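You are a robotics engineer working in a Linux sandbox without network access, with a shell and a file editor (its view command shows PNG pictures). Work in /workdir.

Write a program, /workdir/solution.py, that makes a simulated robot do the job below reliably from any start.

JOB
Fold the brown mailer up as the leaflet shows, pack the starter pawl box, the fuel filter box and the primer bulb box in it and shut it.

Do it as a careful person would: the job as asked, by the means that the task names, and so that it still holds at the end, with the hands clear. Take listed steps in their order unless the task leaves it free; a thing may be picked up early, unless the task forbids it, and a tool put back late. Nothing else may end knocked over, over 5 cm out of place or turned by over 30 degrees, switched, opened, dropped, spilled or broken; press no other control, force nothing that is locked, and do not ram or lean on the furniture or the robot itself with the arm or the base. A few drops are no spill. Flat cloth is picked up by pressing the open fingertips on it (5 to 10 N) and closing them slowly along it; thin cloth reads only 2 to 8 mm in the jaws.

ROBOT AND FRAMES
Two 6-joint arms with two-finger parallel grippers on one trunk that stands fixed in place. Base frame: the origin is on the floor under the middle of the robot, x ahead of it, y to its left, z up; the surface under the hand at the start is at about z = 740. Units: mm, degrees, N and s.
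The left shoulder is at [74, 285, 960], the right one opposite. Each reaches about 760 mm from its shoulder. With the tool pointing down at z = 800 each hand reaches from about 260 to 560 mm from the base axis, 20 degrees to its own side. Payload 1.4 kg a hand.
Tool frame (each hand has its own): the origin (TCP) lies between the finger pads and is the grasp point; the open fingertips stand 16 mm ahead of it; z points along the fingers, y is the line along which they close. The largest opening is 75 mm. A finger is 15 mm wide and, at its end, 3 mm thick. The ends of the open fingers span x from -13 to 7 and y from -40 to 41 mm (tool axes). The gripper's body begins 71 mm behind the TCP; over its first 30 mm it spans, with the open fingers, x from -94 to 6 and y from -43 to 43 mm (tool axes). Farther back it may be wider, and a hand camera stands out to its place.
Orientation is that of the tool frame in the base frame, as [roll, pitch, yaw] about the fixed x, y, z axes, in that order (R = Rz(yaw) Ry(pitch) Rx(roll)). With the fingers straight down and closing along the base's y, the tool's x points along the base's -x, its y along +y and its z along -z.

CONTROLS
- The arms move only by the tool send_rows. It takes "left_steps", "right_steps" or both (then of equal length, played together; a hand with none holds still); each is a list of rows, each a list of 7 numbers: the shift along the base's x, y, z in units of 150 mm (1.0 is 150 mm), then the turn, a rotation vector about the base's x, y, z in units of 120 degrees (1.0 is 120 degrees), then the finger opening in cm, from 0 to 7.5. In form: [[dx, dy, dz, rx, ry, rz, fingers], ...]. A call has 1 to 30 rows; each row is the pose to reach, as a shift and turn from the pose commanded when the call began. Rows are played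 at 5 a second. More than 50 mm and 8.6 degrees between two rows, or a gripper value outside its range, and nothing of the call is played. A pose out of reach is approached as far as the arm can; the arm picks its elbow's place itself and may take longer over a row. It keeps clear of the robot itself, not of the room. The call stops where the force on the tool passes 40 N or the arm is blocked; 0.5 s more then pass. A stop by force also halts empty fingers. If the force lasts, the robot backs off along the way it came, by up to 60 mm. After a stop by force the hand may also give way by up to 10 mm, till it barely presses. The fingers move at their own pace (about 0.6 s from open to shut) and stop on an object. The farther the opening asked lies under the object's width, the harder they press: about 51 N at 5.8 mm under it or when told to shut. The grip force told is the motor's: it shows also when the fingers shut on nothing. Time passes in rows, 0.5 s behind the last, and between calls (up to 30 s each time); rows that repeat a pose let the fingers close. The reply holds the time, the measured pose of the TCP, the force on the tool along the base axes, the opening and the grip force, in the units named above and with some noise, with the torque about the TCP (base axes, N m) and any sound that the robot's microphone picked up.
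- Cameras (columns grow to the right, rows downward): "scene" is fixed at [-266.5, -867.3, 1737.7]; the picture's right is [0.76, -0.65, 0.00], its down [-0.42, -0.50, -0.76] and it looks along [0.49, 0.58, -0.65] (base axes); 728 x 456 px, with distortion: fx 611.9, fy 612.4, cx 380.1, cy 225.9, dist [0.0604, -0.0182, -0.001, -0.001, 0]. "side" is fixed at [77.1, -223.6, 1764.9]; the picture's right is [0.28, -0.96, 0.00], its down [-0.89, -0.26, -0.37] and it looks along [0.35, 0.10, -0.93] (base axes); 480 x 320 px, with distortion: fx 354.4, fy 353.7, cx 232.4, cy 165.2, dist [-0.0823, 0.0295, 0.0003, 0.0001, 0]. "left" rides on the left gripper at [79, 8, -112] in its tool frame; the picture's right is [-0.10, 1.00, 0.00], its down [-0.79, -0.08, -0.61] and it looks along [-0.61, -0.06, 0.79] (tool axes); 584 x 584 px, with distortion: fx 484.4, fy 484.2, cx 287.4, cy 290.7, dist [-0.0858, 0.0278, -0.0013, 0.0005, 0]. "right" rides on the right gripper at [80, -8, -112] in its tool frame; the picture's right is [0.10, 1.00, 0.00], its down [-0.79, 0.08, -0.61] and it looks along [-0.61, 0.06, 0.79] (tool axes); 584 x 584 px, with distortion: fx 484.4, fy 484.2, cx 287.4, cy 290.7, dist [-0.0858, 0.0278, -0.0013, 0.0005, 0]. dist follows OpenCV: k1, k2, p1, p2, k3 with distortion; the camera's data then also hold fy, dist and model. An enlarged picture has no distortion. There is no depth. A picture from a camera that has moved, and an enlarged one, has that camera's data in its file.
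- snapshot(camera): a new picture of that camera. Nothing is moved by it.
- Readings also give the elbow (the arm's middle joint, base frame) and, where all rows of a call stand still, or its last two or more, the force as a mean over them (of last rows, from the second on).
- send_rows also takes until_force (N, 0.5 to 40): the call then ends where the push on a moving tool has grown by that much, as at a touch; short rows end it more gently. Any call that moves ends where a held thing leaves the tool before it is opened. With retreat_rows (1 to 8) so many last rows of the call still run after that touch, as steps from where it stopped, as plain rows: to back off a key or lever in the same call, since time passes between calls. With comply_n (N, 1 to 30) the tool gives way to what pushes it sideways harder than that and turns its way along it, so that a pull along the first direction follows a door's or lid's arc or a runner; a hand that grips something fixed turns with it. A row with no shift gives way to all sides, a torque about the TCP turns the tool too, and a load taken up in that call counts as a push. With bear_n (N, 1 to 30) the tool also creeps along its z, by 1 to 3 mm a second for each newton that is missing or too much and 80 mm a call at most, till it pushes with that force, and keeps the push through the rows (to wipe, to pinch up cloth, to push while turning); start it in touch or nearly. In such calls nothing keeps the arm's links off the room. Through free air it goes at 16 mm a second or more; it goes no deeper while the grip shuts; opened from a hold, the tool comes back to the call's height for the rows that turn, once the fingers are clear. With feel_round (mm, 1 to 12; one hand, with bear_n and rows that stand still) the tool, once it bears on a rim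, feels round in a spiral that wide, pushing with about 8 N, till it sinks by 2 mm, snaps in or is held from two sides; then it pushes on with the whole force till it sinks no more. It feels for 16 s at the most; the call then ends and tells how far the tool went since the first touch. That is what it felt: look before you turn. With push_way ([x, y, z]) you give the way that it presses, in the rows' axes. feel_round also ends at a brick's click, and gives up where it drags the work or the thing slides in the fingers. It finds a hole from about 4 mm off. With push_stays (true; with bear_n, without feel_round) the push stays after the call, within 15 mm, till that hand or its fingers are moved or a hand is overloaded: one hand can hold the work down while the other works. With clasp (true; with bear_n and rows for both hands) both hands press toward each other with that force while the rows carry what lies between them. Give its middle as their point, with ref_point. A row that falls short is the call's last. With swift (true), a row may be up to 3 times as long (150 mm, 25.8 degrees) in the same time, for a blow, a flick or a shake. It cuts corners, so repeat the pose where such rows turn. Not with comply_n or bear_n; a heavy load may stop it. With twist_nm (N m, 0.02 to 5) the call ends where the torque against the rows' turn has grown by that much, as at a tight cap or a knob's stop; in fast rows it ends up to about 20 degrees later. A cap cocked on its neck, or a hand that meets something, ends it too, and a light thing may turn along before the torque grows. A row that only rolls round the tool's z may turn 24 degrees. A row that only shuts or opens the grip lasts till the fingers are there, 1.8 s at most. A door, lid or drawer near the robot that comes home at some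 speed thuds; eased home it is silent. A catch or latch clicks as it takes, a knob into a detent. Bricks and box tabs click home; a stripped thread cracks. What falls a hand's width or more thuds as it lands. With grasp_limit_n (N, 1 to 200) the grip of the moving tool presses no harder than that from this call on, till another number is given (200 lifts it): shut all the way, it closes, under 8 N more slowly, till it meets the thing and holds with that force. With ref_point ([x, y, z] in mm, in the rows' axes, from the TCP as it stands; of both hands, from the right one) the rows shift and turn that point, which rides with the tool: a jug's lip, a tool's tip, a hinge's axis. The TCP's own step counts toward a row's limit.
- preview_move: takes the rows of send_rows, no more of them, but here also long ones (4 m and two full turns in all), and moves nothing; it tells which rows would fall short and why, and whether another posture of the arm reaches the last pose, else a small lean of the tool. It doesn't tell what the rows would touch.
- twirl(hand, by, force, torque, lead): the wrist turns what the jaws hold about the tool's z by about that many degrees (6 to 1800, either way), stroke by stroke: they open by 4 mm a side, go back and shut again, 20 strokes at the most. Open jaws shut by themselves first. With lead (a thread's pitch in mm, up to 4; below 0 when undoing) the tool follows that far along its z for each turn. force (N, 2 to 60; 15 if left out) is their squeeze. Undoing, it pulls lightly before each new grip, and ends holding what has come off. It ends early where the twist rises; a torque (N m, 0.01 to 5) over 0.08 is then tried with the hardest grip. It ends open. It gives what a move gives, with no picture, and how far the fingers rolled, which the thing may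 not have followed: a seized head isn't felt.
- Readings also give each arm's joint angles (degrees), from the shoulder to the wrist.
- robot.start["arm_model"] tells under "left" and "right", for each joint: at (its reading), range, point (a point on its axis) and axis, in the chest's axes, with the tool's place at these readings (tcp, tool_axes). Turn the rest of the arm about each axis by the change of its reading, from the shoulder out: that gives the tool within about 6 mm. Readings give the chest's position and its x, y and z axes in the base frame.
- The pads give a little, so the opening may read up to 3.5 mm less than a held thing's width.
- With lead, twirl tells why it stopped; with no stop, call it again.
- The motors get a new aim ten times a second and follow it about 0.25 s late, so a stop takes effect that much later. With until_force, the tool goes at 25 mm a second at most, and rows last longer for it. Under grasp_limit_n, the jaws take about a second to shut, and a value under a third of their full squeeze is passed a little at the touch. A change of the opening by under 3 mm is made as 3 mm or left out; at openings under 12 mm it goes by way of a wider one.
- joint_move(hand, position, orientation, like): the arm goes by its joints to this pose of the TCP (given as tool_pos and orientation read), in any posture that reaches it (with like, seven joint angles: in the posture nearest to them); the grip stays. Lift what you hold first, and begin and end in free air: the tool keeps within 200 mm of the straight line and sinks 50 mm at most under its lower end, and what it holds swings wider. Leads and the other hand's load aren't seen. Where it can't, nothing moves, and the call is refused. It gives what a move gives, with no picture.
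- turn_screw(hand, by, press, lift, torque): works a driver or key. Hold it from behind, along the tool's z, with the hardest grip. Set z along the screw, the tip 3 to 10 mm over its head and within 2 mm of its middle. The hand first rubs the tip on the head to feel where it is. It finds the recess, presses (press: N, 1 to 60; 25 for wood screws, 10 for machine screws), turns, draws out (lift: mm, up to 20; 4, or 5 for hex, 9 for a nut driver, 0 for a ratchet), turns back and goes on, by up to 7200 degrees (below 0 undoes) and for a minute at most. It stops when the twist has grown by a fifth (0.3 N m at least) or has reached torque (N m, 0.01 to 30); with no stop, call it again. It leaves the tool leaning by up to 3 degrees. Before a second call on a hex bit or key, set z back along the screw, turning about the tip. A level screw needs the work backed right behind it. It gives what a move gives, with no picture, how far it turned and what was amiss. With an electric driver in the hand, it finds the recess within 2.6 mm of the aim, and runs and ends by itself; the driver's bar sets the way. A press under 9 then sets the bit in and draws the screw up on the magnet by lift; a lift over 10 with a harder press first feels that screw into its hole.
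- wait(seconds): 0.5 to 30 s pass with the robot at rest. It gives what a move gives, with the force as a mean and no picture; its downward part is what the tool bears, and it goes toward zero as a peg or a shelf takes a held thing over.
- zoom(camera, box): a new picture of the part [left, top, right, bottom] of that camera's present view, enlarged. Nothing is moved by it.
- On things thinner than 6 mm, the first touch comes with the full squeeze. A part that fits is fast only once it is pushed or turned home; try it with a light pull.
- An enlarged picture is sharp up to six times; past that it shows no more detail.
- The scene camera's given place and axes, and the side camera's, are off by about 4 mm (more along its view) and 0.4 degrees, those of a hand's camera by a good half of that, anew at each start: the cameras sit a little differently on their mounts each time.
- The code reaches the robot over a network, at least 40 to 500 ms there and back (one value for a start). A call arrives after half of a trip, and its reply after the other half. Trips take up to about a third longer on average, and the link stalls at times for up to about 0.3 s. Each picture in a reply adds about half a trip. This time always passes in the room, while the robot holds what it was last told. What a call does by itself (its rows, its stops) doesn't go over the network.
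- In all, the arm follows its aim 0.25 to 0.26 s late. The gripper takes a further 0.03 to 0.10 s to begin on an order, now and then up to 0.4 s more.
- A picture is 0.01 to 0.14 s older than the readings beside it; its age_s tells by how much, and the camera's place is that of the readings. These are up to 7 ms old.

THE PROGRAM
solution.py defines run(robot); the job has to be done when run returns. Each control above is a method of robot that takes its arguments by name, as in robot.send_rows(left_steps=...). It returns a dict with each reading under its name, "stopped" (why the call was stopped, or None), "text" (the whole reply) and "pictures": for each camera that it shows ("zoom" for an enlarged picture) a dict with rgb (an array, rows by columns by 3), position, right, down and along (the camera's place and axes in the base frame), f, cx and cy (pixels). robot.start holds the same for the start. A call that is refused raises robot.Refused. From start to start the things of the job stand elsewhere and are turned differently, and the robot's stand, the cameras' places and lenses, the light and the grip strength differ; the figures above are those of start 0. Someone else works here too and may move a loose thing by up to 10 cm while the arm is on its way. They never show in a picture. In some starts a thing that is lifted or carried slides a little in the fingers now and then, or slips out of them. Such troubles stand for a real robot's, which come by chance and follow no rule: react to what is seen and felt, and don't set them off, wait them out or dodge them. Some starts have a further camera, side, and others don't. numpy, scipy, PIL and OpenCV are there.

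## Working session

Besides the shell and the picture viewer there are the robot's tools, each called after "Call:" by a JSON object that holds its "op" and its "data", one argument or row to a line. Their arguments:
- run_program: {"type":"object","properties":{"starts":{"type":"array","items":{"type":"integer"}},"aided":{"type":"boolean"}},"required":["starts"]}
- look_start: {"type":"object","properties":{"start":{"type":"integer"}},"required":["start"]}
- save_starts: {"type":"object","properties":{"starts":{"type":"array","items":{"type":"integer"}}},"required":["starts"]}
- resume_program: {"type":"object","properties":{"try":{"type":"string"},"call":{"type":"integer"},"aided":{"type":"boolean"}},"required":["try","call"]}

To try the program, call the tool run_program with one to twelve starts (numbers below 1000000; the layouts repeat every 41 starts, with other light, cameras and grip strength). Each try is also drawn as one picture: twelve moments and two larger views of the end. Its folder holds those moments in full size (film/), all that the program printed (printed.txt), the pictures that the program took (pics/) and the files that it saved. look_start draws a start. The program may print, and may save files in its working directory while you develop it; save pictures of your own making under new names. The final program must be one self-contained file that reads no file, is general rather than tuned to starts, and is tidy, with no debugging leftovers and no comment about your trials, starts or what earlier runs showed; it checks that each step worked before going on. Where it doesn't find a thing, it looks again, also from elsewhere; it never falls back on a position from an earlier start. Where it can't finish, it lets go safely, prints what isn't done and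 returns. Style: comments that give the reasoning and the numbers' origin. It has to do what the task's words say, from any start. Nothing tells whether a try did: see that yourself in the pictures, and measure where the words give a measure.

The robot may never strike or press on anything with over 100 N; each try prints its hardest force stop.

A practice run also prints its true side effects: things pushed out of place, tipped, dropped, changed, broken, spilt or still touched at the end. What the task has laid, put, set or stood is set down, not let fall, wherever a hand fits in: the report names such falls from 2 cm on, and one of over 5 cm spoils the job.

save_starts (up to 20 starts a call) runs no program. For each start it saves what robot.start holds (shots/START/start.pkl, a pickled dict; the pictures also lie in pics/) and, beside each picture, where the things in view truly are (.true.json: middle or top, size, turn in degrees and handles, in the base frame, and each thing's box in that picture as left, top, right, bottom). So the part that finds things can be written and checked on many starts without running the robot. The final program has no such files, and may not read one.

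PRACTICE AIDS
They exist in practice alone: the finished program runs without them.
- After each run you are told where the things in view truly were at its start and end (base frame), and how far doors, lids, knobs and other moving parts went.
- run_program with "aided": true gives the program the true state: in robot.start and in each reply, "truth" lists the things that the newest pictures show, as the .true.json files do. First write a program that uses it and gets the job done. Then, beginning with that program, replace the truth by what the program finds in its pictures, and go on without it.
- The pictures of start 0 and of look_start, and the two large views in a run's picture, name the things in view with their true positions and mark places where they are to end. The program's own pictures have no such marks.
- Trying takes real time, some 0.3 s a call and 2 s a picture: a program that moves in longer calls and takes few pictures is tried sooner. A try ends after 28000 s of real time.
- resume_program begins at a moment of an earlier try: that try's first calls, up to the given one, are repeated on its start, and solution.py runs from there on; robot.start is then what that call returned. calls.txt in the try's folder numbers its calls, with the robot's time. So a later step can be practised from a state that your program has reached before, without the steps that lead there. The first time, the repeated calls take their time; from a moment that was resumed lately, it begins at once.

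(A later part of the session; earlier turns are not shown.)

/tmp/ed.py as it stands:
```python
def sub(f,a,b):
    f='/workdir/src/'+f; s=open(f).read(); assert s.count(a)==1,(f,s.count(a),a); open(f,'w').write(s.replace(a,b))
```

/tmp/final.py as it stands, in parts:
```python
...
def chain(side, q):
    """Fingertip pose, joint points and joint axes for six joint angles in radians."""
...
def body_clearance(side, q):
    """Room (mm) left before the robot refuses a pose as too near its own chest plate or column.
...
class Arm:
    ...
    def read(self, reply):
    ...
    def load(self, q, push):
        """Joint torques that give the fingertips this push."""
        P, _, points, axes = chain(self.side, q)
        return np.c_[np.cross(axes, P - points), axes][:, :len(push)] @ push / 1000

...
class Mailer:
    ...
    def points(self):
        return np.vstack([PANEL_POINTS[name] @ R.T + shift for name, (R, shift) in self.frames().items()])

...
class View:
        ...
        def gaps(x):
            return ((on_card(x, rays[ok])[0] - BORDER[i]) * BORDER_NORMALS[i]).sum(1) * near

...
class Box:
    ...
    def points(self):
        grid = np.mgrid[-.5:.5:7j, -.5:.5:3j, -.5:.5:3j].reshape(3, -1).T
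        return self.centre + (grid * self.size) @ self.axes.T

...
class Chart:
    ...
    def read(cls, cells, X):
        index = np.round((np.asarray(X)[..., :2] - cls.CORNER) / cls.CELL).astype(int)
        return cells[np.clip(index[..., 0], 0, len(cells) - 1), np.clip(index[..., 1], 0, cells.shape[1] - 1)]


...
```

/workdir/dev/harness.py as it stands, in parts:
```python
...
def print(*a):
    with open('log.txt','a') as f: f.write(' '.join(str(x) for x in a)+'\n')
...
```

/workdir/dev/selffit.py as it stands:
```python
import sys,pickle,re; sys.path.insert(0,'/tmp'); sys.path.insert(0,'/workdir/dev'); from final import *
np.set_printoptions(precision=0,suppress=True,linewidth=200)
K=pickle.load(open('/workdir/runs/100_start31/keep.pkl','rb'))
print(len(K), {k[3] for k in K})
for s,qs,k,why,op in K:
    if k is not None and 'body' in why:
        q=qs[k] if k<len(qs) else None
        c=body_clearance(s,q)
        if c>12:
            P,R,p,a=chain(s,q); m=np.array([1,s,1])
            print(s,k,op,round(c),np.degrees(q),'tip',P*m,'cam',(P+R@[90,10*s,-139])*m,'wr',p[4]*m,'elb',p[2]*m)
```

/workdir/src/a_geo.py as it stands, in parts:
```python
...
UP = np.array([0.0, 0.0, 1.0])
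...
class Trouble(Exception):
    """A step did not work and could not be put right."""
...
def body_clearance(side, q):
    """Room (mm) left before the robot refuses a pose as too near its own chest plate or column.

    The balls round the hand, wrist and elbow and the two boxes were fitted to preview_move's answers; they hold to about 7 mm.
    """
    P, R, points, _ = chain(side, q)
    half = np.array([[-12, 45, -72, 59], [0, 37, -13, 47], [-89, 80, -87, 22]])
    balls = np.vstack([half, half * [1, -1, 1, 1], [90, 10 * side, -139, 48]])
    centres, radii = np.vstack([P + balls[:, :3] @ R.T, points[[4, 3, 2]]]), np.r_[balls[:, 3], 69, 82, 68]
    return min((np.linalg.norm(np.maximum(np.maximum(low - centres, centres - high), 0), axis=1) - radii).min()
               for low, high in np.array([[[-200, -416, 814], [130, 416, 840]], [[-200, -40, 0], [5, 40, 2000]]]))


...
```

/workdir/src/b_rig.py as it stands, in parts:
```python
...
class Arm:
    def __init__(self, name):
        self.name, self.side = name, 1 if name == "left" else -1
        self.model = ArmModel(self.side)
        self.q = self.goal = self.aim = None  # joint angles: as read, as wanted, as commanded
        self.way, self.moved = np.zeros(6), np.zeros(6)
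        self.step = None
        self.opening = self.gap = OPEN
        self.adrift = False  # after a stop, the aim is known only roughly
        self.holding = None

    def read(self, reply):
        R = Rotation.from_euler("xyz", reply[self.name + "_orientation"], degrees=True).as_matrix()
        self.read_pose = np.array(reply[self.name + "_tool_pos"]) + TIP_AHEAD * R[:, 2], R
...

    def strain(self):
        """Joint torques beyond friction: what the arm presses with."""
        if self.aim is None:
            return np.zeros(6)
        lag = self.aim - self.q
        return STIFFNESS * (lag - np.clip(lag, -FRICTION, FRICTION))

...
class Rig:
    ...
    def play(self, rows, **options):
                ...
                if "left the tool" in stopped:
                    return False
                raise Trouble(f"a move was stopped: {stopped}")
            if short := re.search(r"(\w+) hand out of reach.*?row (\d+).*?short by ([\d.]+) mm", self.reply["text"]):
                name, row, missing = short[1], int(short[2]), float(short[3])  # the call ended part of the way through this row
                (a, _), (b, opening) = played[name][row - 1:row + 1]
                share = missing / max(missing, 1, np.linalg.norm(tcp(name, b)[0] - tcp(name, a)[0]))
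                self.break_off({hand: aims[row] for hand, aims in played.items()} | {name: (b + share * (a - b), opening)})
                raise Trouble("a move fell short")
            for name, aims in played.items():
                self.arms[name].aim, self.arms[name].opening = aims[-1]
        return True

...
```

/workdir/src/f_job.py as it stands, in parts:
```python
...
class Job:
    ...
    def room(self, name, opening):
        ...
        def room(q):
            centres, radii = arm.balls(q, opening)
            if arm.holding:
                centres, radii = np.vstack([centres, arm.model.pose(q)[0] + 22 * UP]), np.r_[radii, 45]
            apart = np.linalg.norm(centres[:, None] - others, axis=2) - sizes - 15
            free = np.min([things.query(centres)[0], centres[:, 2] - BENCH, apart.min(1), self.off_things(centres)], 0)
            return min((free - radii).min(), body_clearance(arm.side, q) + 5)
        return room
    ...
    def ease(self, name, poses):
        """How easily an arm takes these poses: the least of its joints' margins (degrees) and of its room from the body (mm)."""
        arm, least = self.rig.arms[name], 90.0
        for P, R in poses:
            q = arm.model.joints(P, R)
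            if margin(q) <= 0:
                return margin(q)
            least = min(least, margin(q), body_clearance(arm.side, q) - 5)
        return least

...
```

```bash
cd /workdir && cp /tmp/final.py /tmp/fin.py && sed -i "s#sys.path.insert(0,'/workdir/dev'); from final import#from fin import#" dev/selffit.py && python3 dev/selffit.py; cmp solution.py bak/solution_v2.py
```

```text
900 {'', 'joint 4, 6 at its end (1 is at the shoulder)', "the arm would meet the robot's body", 'the arm would meet the other arm', 'joint 4 at its end (1 is at the shoulder)', 'joint 6 at its end (1 is at the shoulder)'}
1 22 0 38 [-68. -34. 141.  82.  37. -74.] tip [157. 262. 923.] cam [  9. 227. 989.] wr [ 103.  196. 1090.] elb [  12.  417. 1180.]
1 21 1 44 [ 30. -25. 138.  78. -29.  84.] tip [175. 306. 909.] cam [115. 442. 985.] wr [ 185.  371. 1085.] elb [ -19.  255. 1200.]
1 24 0 27 [ 54.  20. 126.  80. -12. -38.] tip [167. 340. 892.] cam [ 211.  370. 1049.] wr [202. 498. 989.] elb [ 123.  388. 1209.]
1 21 0 31 [ -2.   2. 136.  59. -49.  18.] tip [192. 167. 898.] cam [136. 297. 984.] wr [ 275.  293. 1009.] elb [  90.  299. 1224.]
1 26 0 25 [ 24.  -6. 134.  75. -29.  16.] tip [170. 265. 915.] cam [ 100.  340. 1045.] wr [ 235.  379. 1048.] elb [  55.  298. 1223.]
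1 25 0 76 [-29. -36. 137.  59.  11. -10.] tip [215. 242. 933.] cam [  86.  279. 1029.] wr [ 184.  230. 1117.] elb [ -57.  366. 1174.]
1 22 0 85 [-42. -47. 144.  46.   7. -23.] tip [213. 169. 940.] cam [ 73. 239. 995.] wr [ 151.  218. 1111.] elb [ -69.  415. 1141.]
1 26 0 61 [-13.  -9. 135.  62.  40. -15.] tip [221. 373. 913.] cam [ 125.  293. 1022.] wr [ 257.  253. 1052.] elb [  41.  305. 1221.]
1 22 1 56 [ 56. -29. 150.  29. -26.   6.] tip [242. 436. 887.] cam [102. 367. 944.] wr [ 155.  441. 1053.] elb [  -0.  210. 1191.]
1 22 0 27 [-23.  17. 143.  50.  34.  89.] tip [242. 374. 830.] cam [323. 335. 969.] wr [246. 221. 940.] elb [ 149.  262. 1213.]
1 26 1 56 [-28. -36. 146.  74.  36.  44.] tip [183. 384. 945.] cam [ 130.  384. 1102.] wr [ 157.  249. 1072.] elb [ -60.  363. 1173.]
1 22 1 16 [-25. -49. 163.  58.  45.  58.] tip [187. 412. 909.] cam [ 116.  400. 1058.] wr [ 130.  267. 1013.] elb [-103.  376. 1132.]
-1 23 0 102 [ -2. -42. 145.  84.  50.  94.] tip [ 148.  136. 1003.] cam [ 160.  184. 1161.] wr [ 147.  304. 1088.] elb [ -97.  293. 1156.]
-1 23 1 58 [-65. -39. 138.  66.  37. -33.] tip [195. 379. 948.] cam [  41.  354. 1005.] wr [ 112.  411. 1113.] elb [  -2.  166. 1164.]
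-1 25 1 39 [ 37. -16. 133.  77.  -5.   3.] tip [139. 259. 917.] cam [  91.  286. 1074.] wr [ 199.  196. 1083.] elb [  17.  332. 1214.]
-1 25 0 45 [  1.  -3. 140.  49. -47.  10.] tip [214. 426. 886.] cam [132. 322. 985.] wr [ 268.  298. 1012.] elb [  65.  300. 1224.]
-1 26 0 12 [-53. -17. 152.  34.  32. -19.] tip [226. 378. 843.] cam [ 81. 364. 923.] wr [ 164.  439. 1009.] elb [  27.  256. 1213.]
-1 26 1 44 [-16.  -2. 137.  56.  37. -13.] tip [221. 241. 880.] cam [129. 326. 988.] wr [ 263.  359. 1019.] elb [  71.  303. 1224.]
-1 24 1 112 [-33. -22. 135.  69.  57. -12.] tip [244. 245. 984.] cam [ 101.  309. 1039.] wr [ 202.  393. 1092.] elb [  -5.  258. 1205.]
-1 22 0 68 [ 53. -30. 136.  78. -36.   6.] tip [194. 297. 960.] cam [  78.  315. 1077.] wr [ 142.  193. 1107.] elb [  -9.  390. 1188.]
-1 21 1 29 [-14.  42. 124.  57.  18.  72.] tip [227. 243. 770.] cam [313. 228. 911.] wr [318. 365. 879.] elb [ 251.  348. 1156.]
-1 25 1 60 [ 10.  -5. 135.  83. -21. -96.] tip [179. 388. 919.] cam [ 287.  402. 1044.] wr [ 240.  269. 1050.] elb [  56.  301. 1223.]
-1 24 1 63 [-88. -17. 131.  81.  39. -13.] tip [172. 385. 964.] cam [  57.  331. 1072.] wr [  67.  470. 1095.] elb [  58.  243. 1212.]
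-1 21 1 43 [ 39. -10. 145.  74. -30. -51.] tip [186. 353. 915.] cam [ 209.  330. 1077.] wr [ 181.  202. 1025.] elb [  40.  316. 1220.]
-1 23 1 61 [-26. -29. 145.  57.  51. -43.] tip [233. 246. 923.] cam [111. 356. 949.] wr [ 193.  364. 1064.] elb [ -38.  253. 1191.]
-1 23 1 35 [ 43. -34. 145.  47.  23. -21.] tip [149. 137. 904.] cam [128. 284. 977.] wr [ 169.  197. 1080.] elb [ -33.  389. 1178.]
```

```bash
cd /workdir && cat > dev/selffit.py <<'EOF'
import sys,pickle,re; sys.path.insert(0,'/tmp'); from fin import *
from scipy.optimize import minimize
np.set_printoptions(precision=0,suppress=True,linewidth=200)
K=pickle.load(open('/workdir/runs/100_start31/keep.pkl','rb'))
ok,bad=[],[]
for s,qs,k,why,op in K:
    if k is None: ok+=[(s,q) for q in qs[::2]]
    else:
        ok+=[(s,q) for q in qs[:k]]
        if 'body' in why: bad.append((s,qs[k]))
half = np.array([[-12, 45, -72, 59], [0, 37, -13, 47], [-89, 80, -87, 22]])
def feats(s,q):
    P,R,p,_=chain(s,q)
    balls = np.vstack([half, half * [1, -1, 1, 1], [90, 10 * s, -139, 48]])
    c=P+balls[:,:3]@R.T
    def seg(a,b):
        t=np.clip((c-a)@(b-a)/((b-a)@(b-a)),0,1); return np.linalg.norm(c-a-t[:,None]*(b-a),axis=1)-balls[:,3]
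    return np.array([seg(p[0]-[0,0,120],p[0]-[0,0,40]),np.linalg.norm(c-p[1],axis=1)-balls[:,3],seg(p[1],p[2])]), body_clearance(s,q)
Fo=[feats(*x) for x in ok]; Fb=[feats(*x) for x in bad]
fo=np.array([f for f,_ in Fo]); co=np.array([c for _,c in Fo]); fb=np.array([f for f,_ in Fb]); cb=np.array([c for _,c in Fb])
print('ok min per (part, ball)'); print(fo.min(0)); print(np.percentile(fo,.2,axis=0))
print('ok clearance',np.percentile(co,[0,.1,1]))
for f,c in zip(fb,cb):
    if c>8: print(round(c),f.min(1),f.argmin(1), 'vs ok-min',(f-fo.min(0)).min().round(), np.unravel_index((f-fo.min(0)).argmin(),f.shape))
EOF
python3 dev/selffit.py | sed 's/np.int64//g'
```

```text
ok min per (part, ball)
[[34. 42. 52. 29. 39. 30. 21.]
 [ 8. 27. 39.  8. 29. 31.  9.]
 [ 8. 27. 19.  8. 29. 21. -4.]]
[[ 74.  59. 108.  73.  68.  84.  51.]
 [ 47.  49.  81.  42.  56.  65.  17.]
 [ 46.  49.  78.  40.  56.  65.   5.]]
ok clearance [-13.  -5.  10.]
38 [42. 11.  8.] [1 0 0] vs ok-min -0.0 ((0), (1))
44 [38.  9.  9.] [4 3 3] vs ok-min -1.0 ((0), (4))
27 [43. 39. 39.] [1 1 1] vs ok-min 1.0 ((0), (1))
31 [52. 13.  8.] [6 6 6] vs ok-min 4.0 ((1), (6))
25 [54. 45. -3.] [1 6 6] vs ok-min 1.0 ((2), (6))
76 [66. 23.  3.] [6 6 6] vs ok-min 7.0 ((2), (6))
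85 [50. 11. 11.] [6 6 6] vs ok-min 2.0 ((1), (6))
61 [74. 30.  7.] [6 6 6] vs ok-min 10.0 ((2), (6))
56 [35. 13. 13.] [6 6 6] vs ok-min 4.0 ((1), (6))
27 [60. 73. 73.] [5 5 5] vs ok-min 30.0 ((0), (5))
56 [38.  8.  8.] [3 3 3] vs ok-min -0.0 ((1), (3))
16 [28. 27. 27.] [3 3 3] vs ok-min -1.0 ((0), (5))
102 [76. 49. 27.] [5 5 5] vs ok-min 6.0 ((2), (5))
58 [55. 16. 12.] [6 6 6] vs ok-min 6.0 ((1), (6))
39 [48. 36. -3.] [1 1 6] vs ok-min 1.0 ((2), (6))
45 [51. 14.  9.] [6 6 6] vs ok-min 4.0 ((1), (6))
12 [19. 13. 13.] [6 6 6] vs ok-min -1.0 ((0), (6))
44 [52. 13.  7.] [6 6 6] vs ok-min 3.0 ((1), (6))
112 [78. 35.  2.] [6 6 6] vs ok-min 5.0 ((2), (6))
68 [67. 33. -1.] [1 0 6] vs ok-min 3.0 ((2), (6))
29 [109. 132. 131.] [3 3 3] vs ok-min 71.0 ((0), (4))
60 [85. 40. 19.] [2 2 2] vs ok-min -1.0 ((2), (2))
63 [75. 48. -4.] [4 3 6] vs ok-min -1.0 ((2), (6))
43 [33.  7.  7.] [0 0 0] vs ok-min -1.0 ((0), (2))
61 [33. 10. 10.] [6 6 6] vs ok-min 1.0 ((1), (6))
35 [42.  8.  8.] [6 6 6] vs ok-min -1.0 ((1), (6))
```

```bash
cd /workdir && ls runs | tail -32 | tr '\n' ' '; ls runs/098_start30; head -c 900 runs/098_start30/calls.txt; echo; sed -n 30,33p runs/098_start30/calls.txt | cut -c1-400; cat dev/harness.py | head -90
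```

```text
095_start63 095_start67 095_start69 095_start92 095_start93 095_start94 096_start28 097_start62 097_start64 097_start65 097_start66 097_start68 097_start70 097_start95 097_start96 097_start97 097_start98 098_start30 098_start31 098_start32 098_start33 098_start34 098_start35 098_start36 098_start37 098_start38 098_start39 098_start40 099_start30 099_start31 099_start40 100_start31 calls.txt
film
film.png
pics
printed.txt
solution.py
1 2.1 s joint_move
2 4.1 s joint_move
3 5.6 s send_rows
4 5.9 s snapshot
5 6.5 s snapshot
6 9.0 s send_rows
7 9.3 s snapshot
8 9.8 s snapshot
9 13.1 s send_rows
10 13.4 s snapshot
11 14.0 s snapshot
12 17.0 s send_rows
13 17.4 s snapshot
14 17.9 s snapshot
15 21.0 s send_rows
16 21.3 s snapshot
17 21.9 s snapshot
18 25.3 s send_rows
19 25.7 s snapshot
20 26.2 s snapshot
21 26.8 s snapshot
22 36.2 s send_rows
23 36.6 s snapshot
24 40.5 s send_rows
25 40.9 s snapshot
26 45.5 s send_rows
27 45.9 s snapshot
28 51.0 s send_rows
29 51.3 s snapshot
30 54.5 s send_rows
31 54.8 s snapshot
32 60.4 s send_rows
33 60.7 s snapshot
34 63.8 s send_rows
35 64.2 s snapshot
36 68.1 s send_rows
37 72.8 s send_rows
38 73.2 s snapshot
39 76.4 s send_rows
40 76.8 s snapshot
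41 81.3 s send_rows
42 81.6 s snapshot
43 88.4 s send_rows
44 88.8 s snapshot
45 92.7 s send_rows
46 93.0 s snapshot
47 97.1 s send_rows

30 54.5 s send_rows
31 54.8 s snapshot
32 60.4 s send_rows
33 60.7 s snapshot


# ======== development harness
import pickle, base64, zlib, time
np.set_printoptions(precision=1, suppress=True, linewidth=200)
def print(*a):
    with open('log.txt','a') as f: f.write(' '.join(str(x) for x in a)+'\n')
def truth(r): return {t['name'].replace('brown mailer ','').replace('brown mailer','M'):t for t in r.get('truth',[])}
SHORT={'front wall':'F','back wall':'B','lid':'L','tuck flap':'T','right outer wall':'RO','right wall top':'RT','right inner wall':'RI','left outer wall':'LO','left wall top':'LT','left inner wall':'LI','right front ear':'RFe','right back ear':'RBe','left front ear':'LFe','left back ear':'LBe','right lid wing':'Rw','left lid wing':'Lw'}
def angles(r):
    t=truth(r); m=t.get('M',{})
    return f"M{[int(x) for x in m.get('centre',[])]} {m.get('yaw')} t{m.get('tilt')} "+' '.join(f"{SHORT[k]}={t[k]['now']:.1f}" for k in SHORT if k in t and abs(t[k]['now'])>0.4)
class Rec:
    def __init__(s,robot): s._r=robot; s.start=robot.start; s.Refused=robot.Refused; s.log=[('start',{},robot.start)]
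    def __getattr__(s,n):
        if n.startswith('__'): raise AttributeError(n)
        def f(**k):
            r=getattr(s._r,n)(**k); s.log.append((n,k,r)); return r
        return f
    def save(s): pickle.dump(s.log,open('rec.pkl','wb'))
def true_mailer(r,old=None):
    t=truth(r); m=t['M']; M=Mailer(*m['centre'][:2],m['yaw'],old and old.angles)
    for k,n in NAMES.items():
        if k in t: M.angles[n]=t[k]['now']
    return M
NAMES={'front wall':'front','back wall':'back','lid':'lid','tuck flap':'tuck','right outer wall':'outerR','right wall top':'topR','right inner wall':'innerR','left outer wall':'outerL','left wall top':'topL','left inner wall':'innerL','right front ear':'frontearR','right back ear':'backearR','left front ear':'frontearL','left back ear':'backearL','right lid wing':'wingR','left lid wing':'wingL'}
def dump(job,tag):
    r=job.rig.robot; job.rig.robot=None; rep=job.rig.reply; job.rig.reply=None; job.views=[]
    def flat(o):
        if isinstance(o,(Rig,Arm,ArmModel,Step,Mailer,Sample,Job,Stance,Box,Bench)): return {'__c':type(o).__name__,**{k:flat(v) for k,v in o.__dict__.items()}}
        if isinstance(o,dict): return {k:flat(v) for k,v in o.items()}
        if isinstance(o,(list,tuple)): return type(o)(flat(v) for v in o)
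        return o
    open(f'state_{tag}.txt','w').write(base64.b85encode(zlib.compress(pickle.dumps(flat(job)))).decode())
    job.rig.robot=r; job.rig.reply=rep; print('CHECKPOINT',tag,'clock',rep['clock'],'calls',len(r.log)-1)
def restore(robot,text):
    def un(o):
        if isinstance(o,dict) and '__c' in o:
            x=object.__new__(globals()[o['__c']]); x.__dict__.update({k:un(v) for k,v in o.items() if k!='__c'}); return x
        if isinstance(o,dict): return {k:un(v) for k,v in o.items()}
        if isinstance(o,(list,tuple)): return type(o)(un(v) for v in o)
        return o
    job=un(pickle.loads(zlib.decompress(base64.b85decode(text)))); fresh=Job(robot)
    for k,v in fresh.__dict__.items(): job.__dict__.setdefault(k,v)
    for k,v in fresh.rig.__dict__.items(): job.rig.__dict__.setdefault(k,v)
    for a in job.rig.arms.values(): a.step.push=np.r_[a.step.push,0,0,0][:6]
    job.rig.robot=robot; job.rig.reply=robot.start; return job
def say(job,tag,*hands):
    g=job.rig; m=job.mailer
    print(tag,*[f"{h[0]} {m.local(g.arms[h].pose()[0])} miss {g.miss(h)@m.axes} F{g.arms[h].push()@m.axes} o{g.arms[h].gap:.0f}" for h in hands],angles(g.reply),*[l for l in g.reply['text'].split('\n') if l.startswith('heard')])
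def peek(job,X,half=70,cam='scene'):
    v=View(PICS[cam]); c=v.project(X); H,W=v.rgb.shape[:2]; hw=half*W/H; c=np.clip(c,[hw,half],[W-hw,H-half])
    return job.rig.robot.zoom(camera=cam,box=[int(c[0]-hw),int(c[1]-half),int(c[0]+hw),int(c[1]+half)])
Job.note=lambda j,tag,*h: say(j,tag,*h)
FING=np.array([(0,2,-5,5),(-6,4,-22,10),(-8,9,-45,14),(-32,10,-52,13),(-10,13,-70,16),(-45,13,-70,16),(-80,13,-76,14)],float)
BODY=np.array([(-10,30,-92,17),(-10,-30,-92,17),(-78,30,-92,17),(-78,-30,-92,17),(-44,25,-95,21),(-44,-25,-95,21),(-82,0,-112,16),(-44,0,-125,30),(-44,0,-160,30),(20,2,-138,6),(50,5,-138,6),(86,8,-137,16)],float)
def balls(side,q,op):
    P,R,pts,ax=chain(side,q)
    b=np.vstack([(FING+[0,op/2,0,0])*[1,s,1,1] for s in(1,-1)]+[BODY*[1,side,1,1]])
    return np.vstack([P+b[:,:3]@R.T,pts[4],pts[4]+68*ax[4],pts[3],(pts[3]+pts[4])/2]),np.r_[b[:,3],36,33,42,36]
def armgap(ql,ol,qr,orr,fingers=True):
    c1,r1=balls(1,ql,ol); c2,r2=balls(-1,qr,orr); D=np.linalg.norm(c1[:,None]-c2,axis=2)-r1[:,None]-r2
    if not fingers: D[:14,:14]=999; D[[0,1,7,8]]=999; D[:,[0,1,7,8]]=999
    return D.min()
def posed(name,P,R,op,push=(0,0,0),finger=0):
    a=Arm(name); a.model=ArmModel(a.side,np.zeros(23)); q=inverse(a.side,np.asarray(P,float)-finger*op/2*R[:,1],R)
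    return None if q is None else (q,q+a.load(q,np.asarray(push,float))*(1/STIFFNESS+ArmModel(1).flex),op)
def report(l,r):
    if l is None or r is None: return 'unreachable'
    return f"margin {margin(l[0]):.0f}/{margin(l[1]):.0f} {margin(r[0]):.0f}/{margin(r[1]):.0f} body {body_clearance(1,l[1]):.0f} {body_clearance(-1,r[1]):.0f} gap real {armgap(l[0],l[2],r[0],r[2]):.0f} cmd {armgap(l[1],l[2],r[1],r[2],False):.0f}"
PICS={}
def run(robot):
    robot=Rec(robot)
    try:
        if 'STATE' in globals():
            j=restore(robot,STATE); PICS['scene']=robot.snapshot(camera='scene')['pictures']['scene']
        else: j=Job(robot); PICS['scene']=robot.start['pictures']['scene']
        Rig.note=lambda g,tag,*h: say(j,tag,*h)
        experiment(robot,j,j.rig,j.mailer)
    except Exception:
        import traceback; print(traceback.format_exc()[-900:]); print(robot.log[-1][2]['text'][:400])
    for n,k,r in robot.log:
        r.pop('pictures',None) if n!='start' else None
    pickle.dump(OBS,open('obs.pkl','wb'))
    robot.save()
def look(j,tag='',cam='side'):
    j.rig.robot.snapshot(camera=cam); j.rig.take(j.rig.robot.wait(seconds=.5)); j.mailer=true_mailer(j.rig.reply,j.mailer); say(j,tag)
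def adopt(j):
    for n,a in j.rig.arms.items(): a.read(j.rig.reply)
Job.log=lambda j,*a: print(*[np.round(x,1) if isinstance(x,(float,list,np.ndarray)) else x for x in a])
```

```bash
cd /workdir && cat > /tmp/chk.py <<'EOF'
import sys,pickle,glob; sys.path.insert(0,'/tmp'); from fin import *
np.set_printoptions(precision=0,suppress=True,linewidth=200)
half = np.array([[-12, 45, -72, 59], [0, 37, -13, 47], [-89, 80, -87, 22]])
def own(s,q):
    P,R,p,_=chain(s,q)
    balls = np.vstack([half, half * [1, -1, 1, 1], [90, 10 * s, -139, 48]])
    c=P+balls[:,:3]@R.T
    def seg(a,b):
        t=np.clip((c-a)@(b-a)/((b-a)@(b-a)),0,1); return (np.linalg.norm(c-a-t[:,None]*(b-a),axis=1)-balls[:,3]).min()
    return min(seg(p[0]-[0,0,120],p[0]-[0,0,40])-40,seg(p[1],p[2])-15)
for f in sorted(glob.glob('runs/09[579]*/rec.pkl')):
    L=pickle.load(open(f,'rb')); out=[]
    for i,(n,k,r) in enumerate(L):
        for H,s in(('left',1),('right',-1)):
            if H+'_tool_pos' in r:
                a=Arm(H); a.read(r); out.append((round(own(s,a.q)),i,H[0]))
    out.sort(); print(f.split('/')[1],out[:4])
EOF
python3 /tmp/chk.py
```

```text
095_start28 [(52, 15, 'l'), (52, 15, 'r'), (53, 1, 'l'), (53, 2, 'l')]
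095_start61 [(52, 3, 'r'), (52, 15, 'l'), (52, 15, 'r'), (53, 3, 'l')]
095_start63 [(51, 15, 'l'), (52, 15, 'r'), (53, 3, 'l'), (53, 3, 'r')]
095_start67 [(52, 3, 'l'), (52, 15, 'l'), (52, 15, 'r'), (53, 1, 'l')]
095_start69 [(52, 12, 'l'), (52, 12, 'r'), (52, 15, 'l'), (52, 15, 'r')]
095_start92 [(51, 15, 'l'), (52, 3, 'l'), (52, 3, 'r'), (52, 12, 'l')]
095_start93 [(52, 15, 'l'), (53, 3, 'l'), (53, 3, 'r'), (53, 12, 'l')]
095_start94 [(51, 15, 'l'), (52, 3, 'r'), (52, 12, 'l'), (53, 3, 'l')]
097_start62 [(52, 12, 'l'), (52, 15, 'l'), (53, 3, 'l'), (53, 3, 'r')]
097_start64 [(52, 12, 'l'), (52, 15, 'l'), (52, 15, 'r'), (53, 3, 'l')]
097_start65 [(51, 15, 'l'), (52, 3, 'l'), (52, 3, 'r'), (52, 15, 'r')]
097_start66 [(51, 12, 'l'), (51, 15, 'r'), (52, 3, 'l'), (52, 3, 'r')]
097_start68 [(52, 3, 'l'), (52, 12, 'l'), (52, 15, 'l'), (52, 15, 'r')]
097_start70 [(52, 3, 'r'), (52, 15, 'l'), (52, 15, 'r'), (53, 3, 'l')]
097_start95 [(52, 3, 'r'), (52, 12, 'l'), (52, 12, 'r'), (52, 15, 'l')]
097_start96 [(52, 3, 'r'), (52, 12, 'l'), (52, 12, 'r'), (52, 15, 'r')]
097_start97 [(44, 0, 'r'), (44, 1, 'r'), (52, 3, 'l'), (52, 15, 'l')]
097_start98 [(52, 3, 'l'), (52, 12, 'r'), (52, 15, 'l'), (52, 15, 'r')]
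099_start30 [(52, 3, 'l'), (52, 3, 'r'), (52, 12, 'l'), (52, 15, 'l')]
099_start31 [(-2, 206, 'r'), (-2, 233, 'r'), (-1, 215, 'r'), (-1, 224, 'r')]
099_start40 [(51, 15, 'r'), (52, 15, 'l'), (53, 2, 'l'), (53, 3, 'l')]
```

```bash
cd /workdir && cat > /tmp/p1.py <<'EOF'
exec(open('/tmp/ed.py').read())
sub('a_geo.py','''    """Room (mm) left before the robot refuses a pose as too near its own chest plate or column.

    The balls round the hand, wrist and elbow and the two boxes were fitted to preview_move's answers; they hold to about 7 mm.
    """''','''    """Room (mm) left before the robot refuses a pose as too near its chest plate, its column or the arm's own upper part.

    The balls round the hand, wrist and elbow, the two boxes and the two rods were fitted to preview_move's answers.
    They hold to about 10 mm.
    """''')
sub('a_geo.py','''    return min((np.linalg.norm(np.maximum(np.maximum(low - centres, centres - high), 0), axis=1) - radii).min()
               for low, high in np.array([[[-200, -416, 814], [130, 416, 840]], [[-200, -40, 0], [5, 40, 2000]]]))
''','''    gaps = [np.linalg.norm(centres - np.clip(centres, low, high), axis=1) - radii
            for low, high in (([-200, -416, 814], [130, 416, 840]), ([-200, -40, 0], [5, 40, 2000]))]
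    hand = centres[:len(balls)]
    for start, rod, radius in ((points[0] - 40 * UP, -80 * UP, 40), (points[1], points[2] - points[1], 15)):
        nearest = start + np.outer(np.clip((hand - start) @ rod / (rod @ rod), 0, 1), rod)
        gaps.append(np.linalg.norm(hand - nearest, axis=1) - balls[:, 3] - radius)
    return np.concatenate(gaps).min()
''')
sub('b_rig.py','''        self.holding = None

    def read(''','''        self.holding = None
        self.refused = []  # joint angles at which the robot ended a move, for nearing itself

    def read(''')
sub('b_rig.py','''    def strain(self):''','''    def clearance(self, q):
        """Room (mm) from the robot's own body; there is none within some 8 degrees of a pose that it refused."""
        return min([body_clearance(self.side, q)] + [4 * np.degrees(abs(q - bad).max()) - 30 for bad in self.refused])

    def strain(self):''')
sub('b_rig.py','''                raise Trouble("a move fell short")''','''                if "robot's body" in self.reply["text"]:
                    self.arms[name].refused.append(b)
                raise Trouble("a move fell short")''')
sub('f_job.py','body_clearance(arm.side, q) + 5)','arm.clearance(q) + 5)')
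sub('f_job.py','body_clearance(arm.side, q) - 5)','arm.clearance(q) - 5)')
sub('k_run.py','tries=4','tries=5')
EOF
python3 /tmp/p1.py; grep -n "body_clearance" src/*.py; python3 - <<'EOF'
import pickle
L=pickle.load(open('/workdir/runs/099_start31/rec.pkl','rb'))
print(L[206][2]['text'][:500])
EOF
grep -n "CHECKPOINT\|travel\|While" runs/099_start31/log.txt | tail -32 | cut -c1-150; cat dev/mk.sh; tail -40 dev/harness.py
```

```text
src/a_geo.py:144:def body_clearance(side, q):
src/b_rig.py:61:        return min([body_clearance(self.side, q)] + [4 * np.degrees(abs(q - bad).max()) - 30 for bad in self.refused])
src/b_rig.py:95:        short = 4 - body_clearance(self.side, aim)
clock: 389.2
left_tool_pos: [400.1, 182.5, 792.2]
left_orientation: [-124.9, 0.2, 167.9]
left_ft_force: [1.3, 0.0, 1.1]
left_wrist_torque: [0.02, 0.02, -0.02]
left_opening: 0.1
left_grip_force: 0.2
left_joint angles: [-0.9, 54.6, 0.0, 87.1, 56.0, 36.9, -22.0]
left_elbow: [295.1, 304.0, 1113.0]
right_tool_pos: [242.4, -245.9, 894.0]
right_orientation: [127.6, -0.2, 169.6]
right_ft_force: [1.0, -1.1, -1.7]
right_wrist_torque: [0.01, -0.12, 0.01]
right_opening: 15.0
right_grip_force: 0.0
right_join
61:travel left 0.0 1 [206.   30.4]
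62:travel right 0.0 1 [208.6  29.1]
65:travel left 0.0 1 [ 40.4 206. ]
66:travel right 0.0 1 [ 39.  208.6]
68:travel right 0.0 1 [208.6  62.3]
70:travel left 0.0 1 [206.   38.3]
80:travel left -1.1 2 [18.7 17.6]
90:travel left 0.0 1 [ 25.7 206. ]
91:travel right 0.0 1 [ 67.5 208.6]
93:travel left 0.0 1 [206.   33.8]
95:travel right 0.0 1 [195.6  38.6]
103:travel right 0.0 1 [142.9  17.9]
119:travel left 0.0 1 [ 42.1 206. ]
120:travel right 0.0 2 [ 22.5 100.5]
122:travel left 0.0 1 [206.    9.2]
123:travel right -1.7 2 [103.    2.7]
124:While raising the front and back walls: a move fell short.
125:travel left 0.0 1 [ 47.7 206. ]
126:travel right 0.0 1 [ 74.9 103. ]
128:travel left 0.0 1 [206.    9.2]
129:travel right -2.1 2 [107.3   2.5]
130:While raising the front and back walls: a move fell short.
131:travel left 0.0 1 [ 47.3 206. ]
132:travel right 0.0 1 [ 76.  102.7]
134:travel left 0.0 1 [206.    9.2]
135:travel right -2.2 2 [107.5   1.6]
136:While raising the front and back walls: a move fell short.
137:travel left 0.0 1 [ 47.5 206. ]
138:travel right 0.0 1 [ 75.7 103. ]
140:travel left 0.0 1 [206.    9.2]
141:travel right -1.4 2 [106.7   2.5]
142:While raising the front and back walls: a move fell short.
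#!/bin/bash
# mk.sh [run-prefix tag]
cd /workdir; cat src/*.py dev/harness.py /tmp/e.py > solution.py
if [ -n "$1" ]; then d=$(ls -d runs/$1* | head -1); echo "STATE='''$(cat $d/state_$2.txt)'''" >> solution.py; grep "CHECKPOINT $2 " $d/log.txt; tail -1 $d/calls.txt; fi
python3 -m py_compile solution.py
    for n,k,r in robot.log:
        r.pop('pictures',None) if n!='start' else None
    pickle.dump(OBS,open('obs.pkl','wb'))
    robot.save()
def look(j,tag='',cam='side'):
    j.rig.robot.snapshot(camera=cam); j.rig.take(j.rig.robot.wait(seconds=.5)); j.mailer=true_mailer(j.rig.reply,j.mailer); say(j,tag)
def adopt(j):
    for n,a in j.rig.arms.items(): a.read(j.rig.reply)
Job.log=lambda j,*a: print(*[np.round(x,1) if isinstance(x,(float,list,np.ndarray)) else x for x in a])

OBS=[]
_fit_mailer=fit_mailer
def fit_mailer(evidence,mailer,flaps):
    t0=time.process_time(); log=ROBOT[0].log; T={}
    for n,k,r in log[-len(evidence):]: T.update(truth(r))
    tr={n:T[k]['now'] for k,n in NAMES.items() if k in T}; tp=[*T['M']['centre'][:2],T['M']['yaw']] if 'M' in T else None
    OBS.append(dict(call=len(log)-1,prior=(mailer.place(),dict(mailer.angles)),flaps=flaps,truth=(tp,tr),ev=[(e.view.C,e.view.R,e.view.K,e.view.dist,zlib.compress((e.known+e.inside).astype(np.uint8).tobytes())) for e in evidence]))
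    m=_fit_mailer(evidence,mailer,flaps)
    d=lambda a,b: np.r_[a[0]-b[0],a[1]-b[1],wrap(a[2]-b[2])]
    print('OBS',len(log)-1,f't{log[-1][2].get("clock",0):.0f}',np.r_[m.x,m.y,wrap(m.yaw)],'moved',d(m.place(),mailer.place()),'err',d(m.place(),tp) if tp else None,f'fit {mismatch(evidence,m)/max(1,sum(e.inside.sum() for e in evidence)):.3f} cpu {time.process_time()-t0:.1f}',*[f'{f} {m.angles[f]:.0f}/{tr.get(f,np.nan):.0f}' for f in PANELS if f in flaps or abs(m.angles[f]-tr.get(f,m.angles[f]))>12])
    return m
ROBOT=[None]
def stages_from(j,first=0,last=99,tries=3):
    ROBOT[0]=j.rig.robot
    for k,(what,stage) in enumerate(j.stages()):
        if first<=k<=last:
            print('STAGE',k,what,'clock',j.rig.reply['clock'])
            if not j.attempt(what,stage,tries): print('FAILED',k,what); return False
            dump(j,f's{k}')
    print('DONE',j.rig.reply['clock']); return True
def _attempt(self, what, stage, tries=4):
    for k in range(tries):
        try:
            if k: self.recover()
            stage(); return True
        except Trouble as trouble: print(f"While {what}: {trouble}.")
        except Exception:
            import traceback; print(f"While {what}: BUG",traceback.format_exc()[-900:])
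    return False
Job.attempt=_attempt
```

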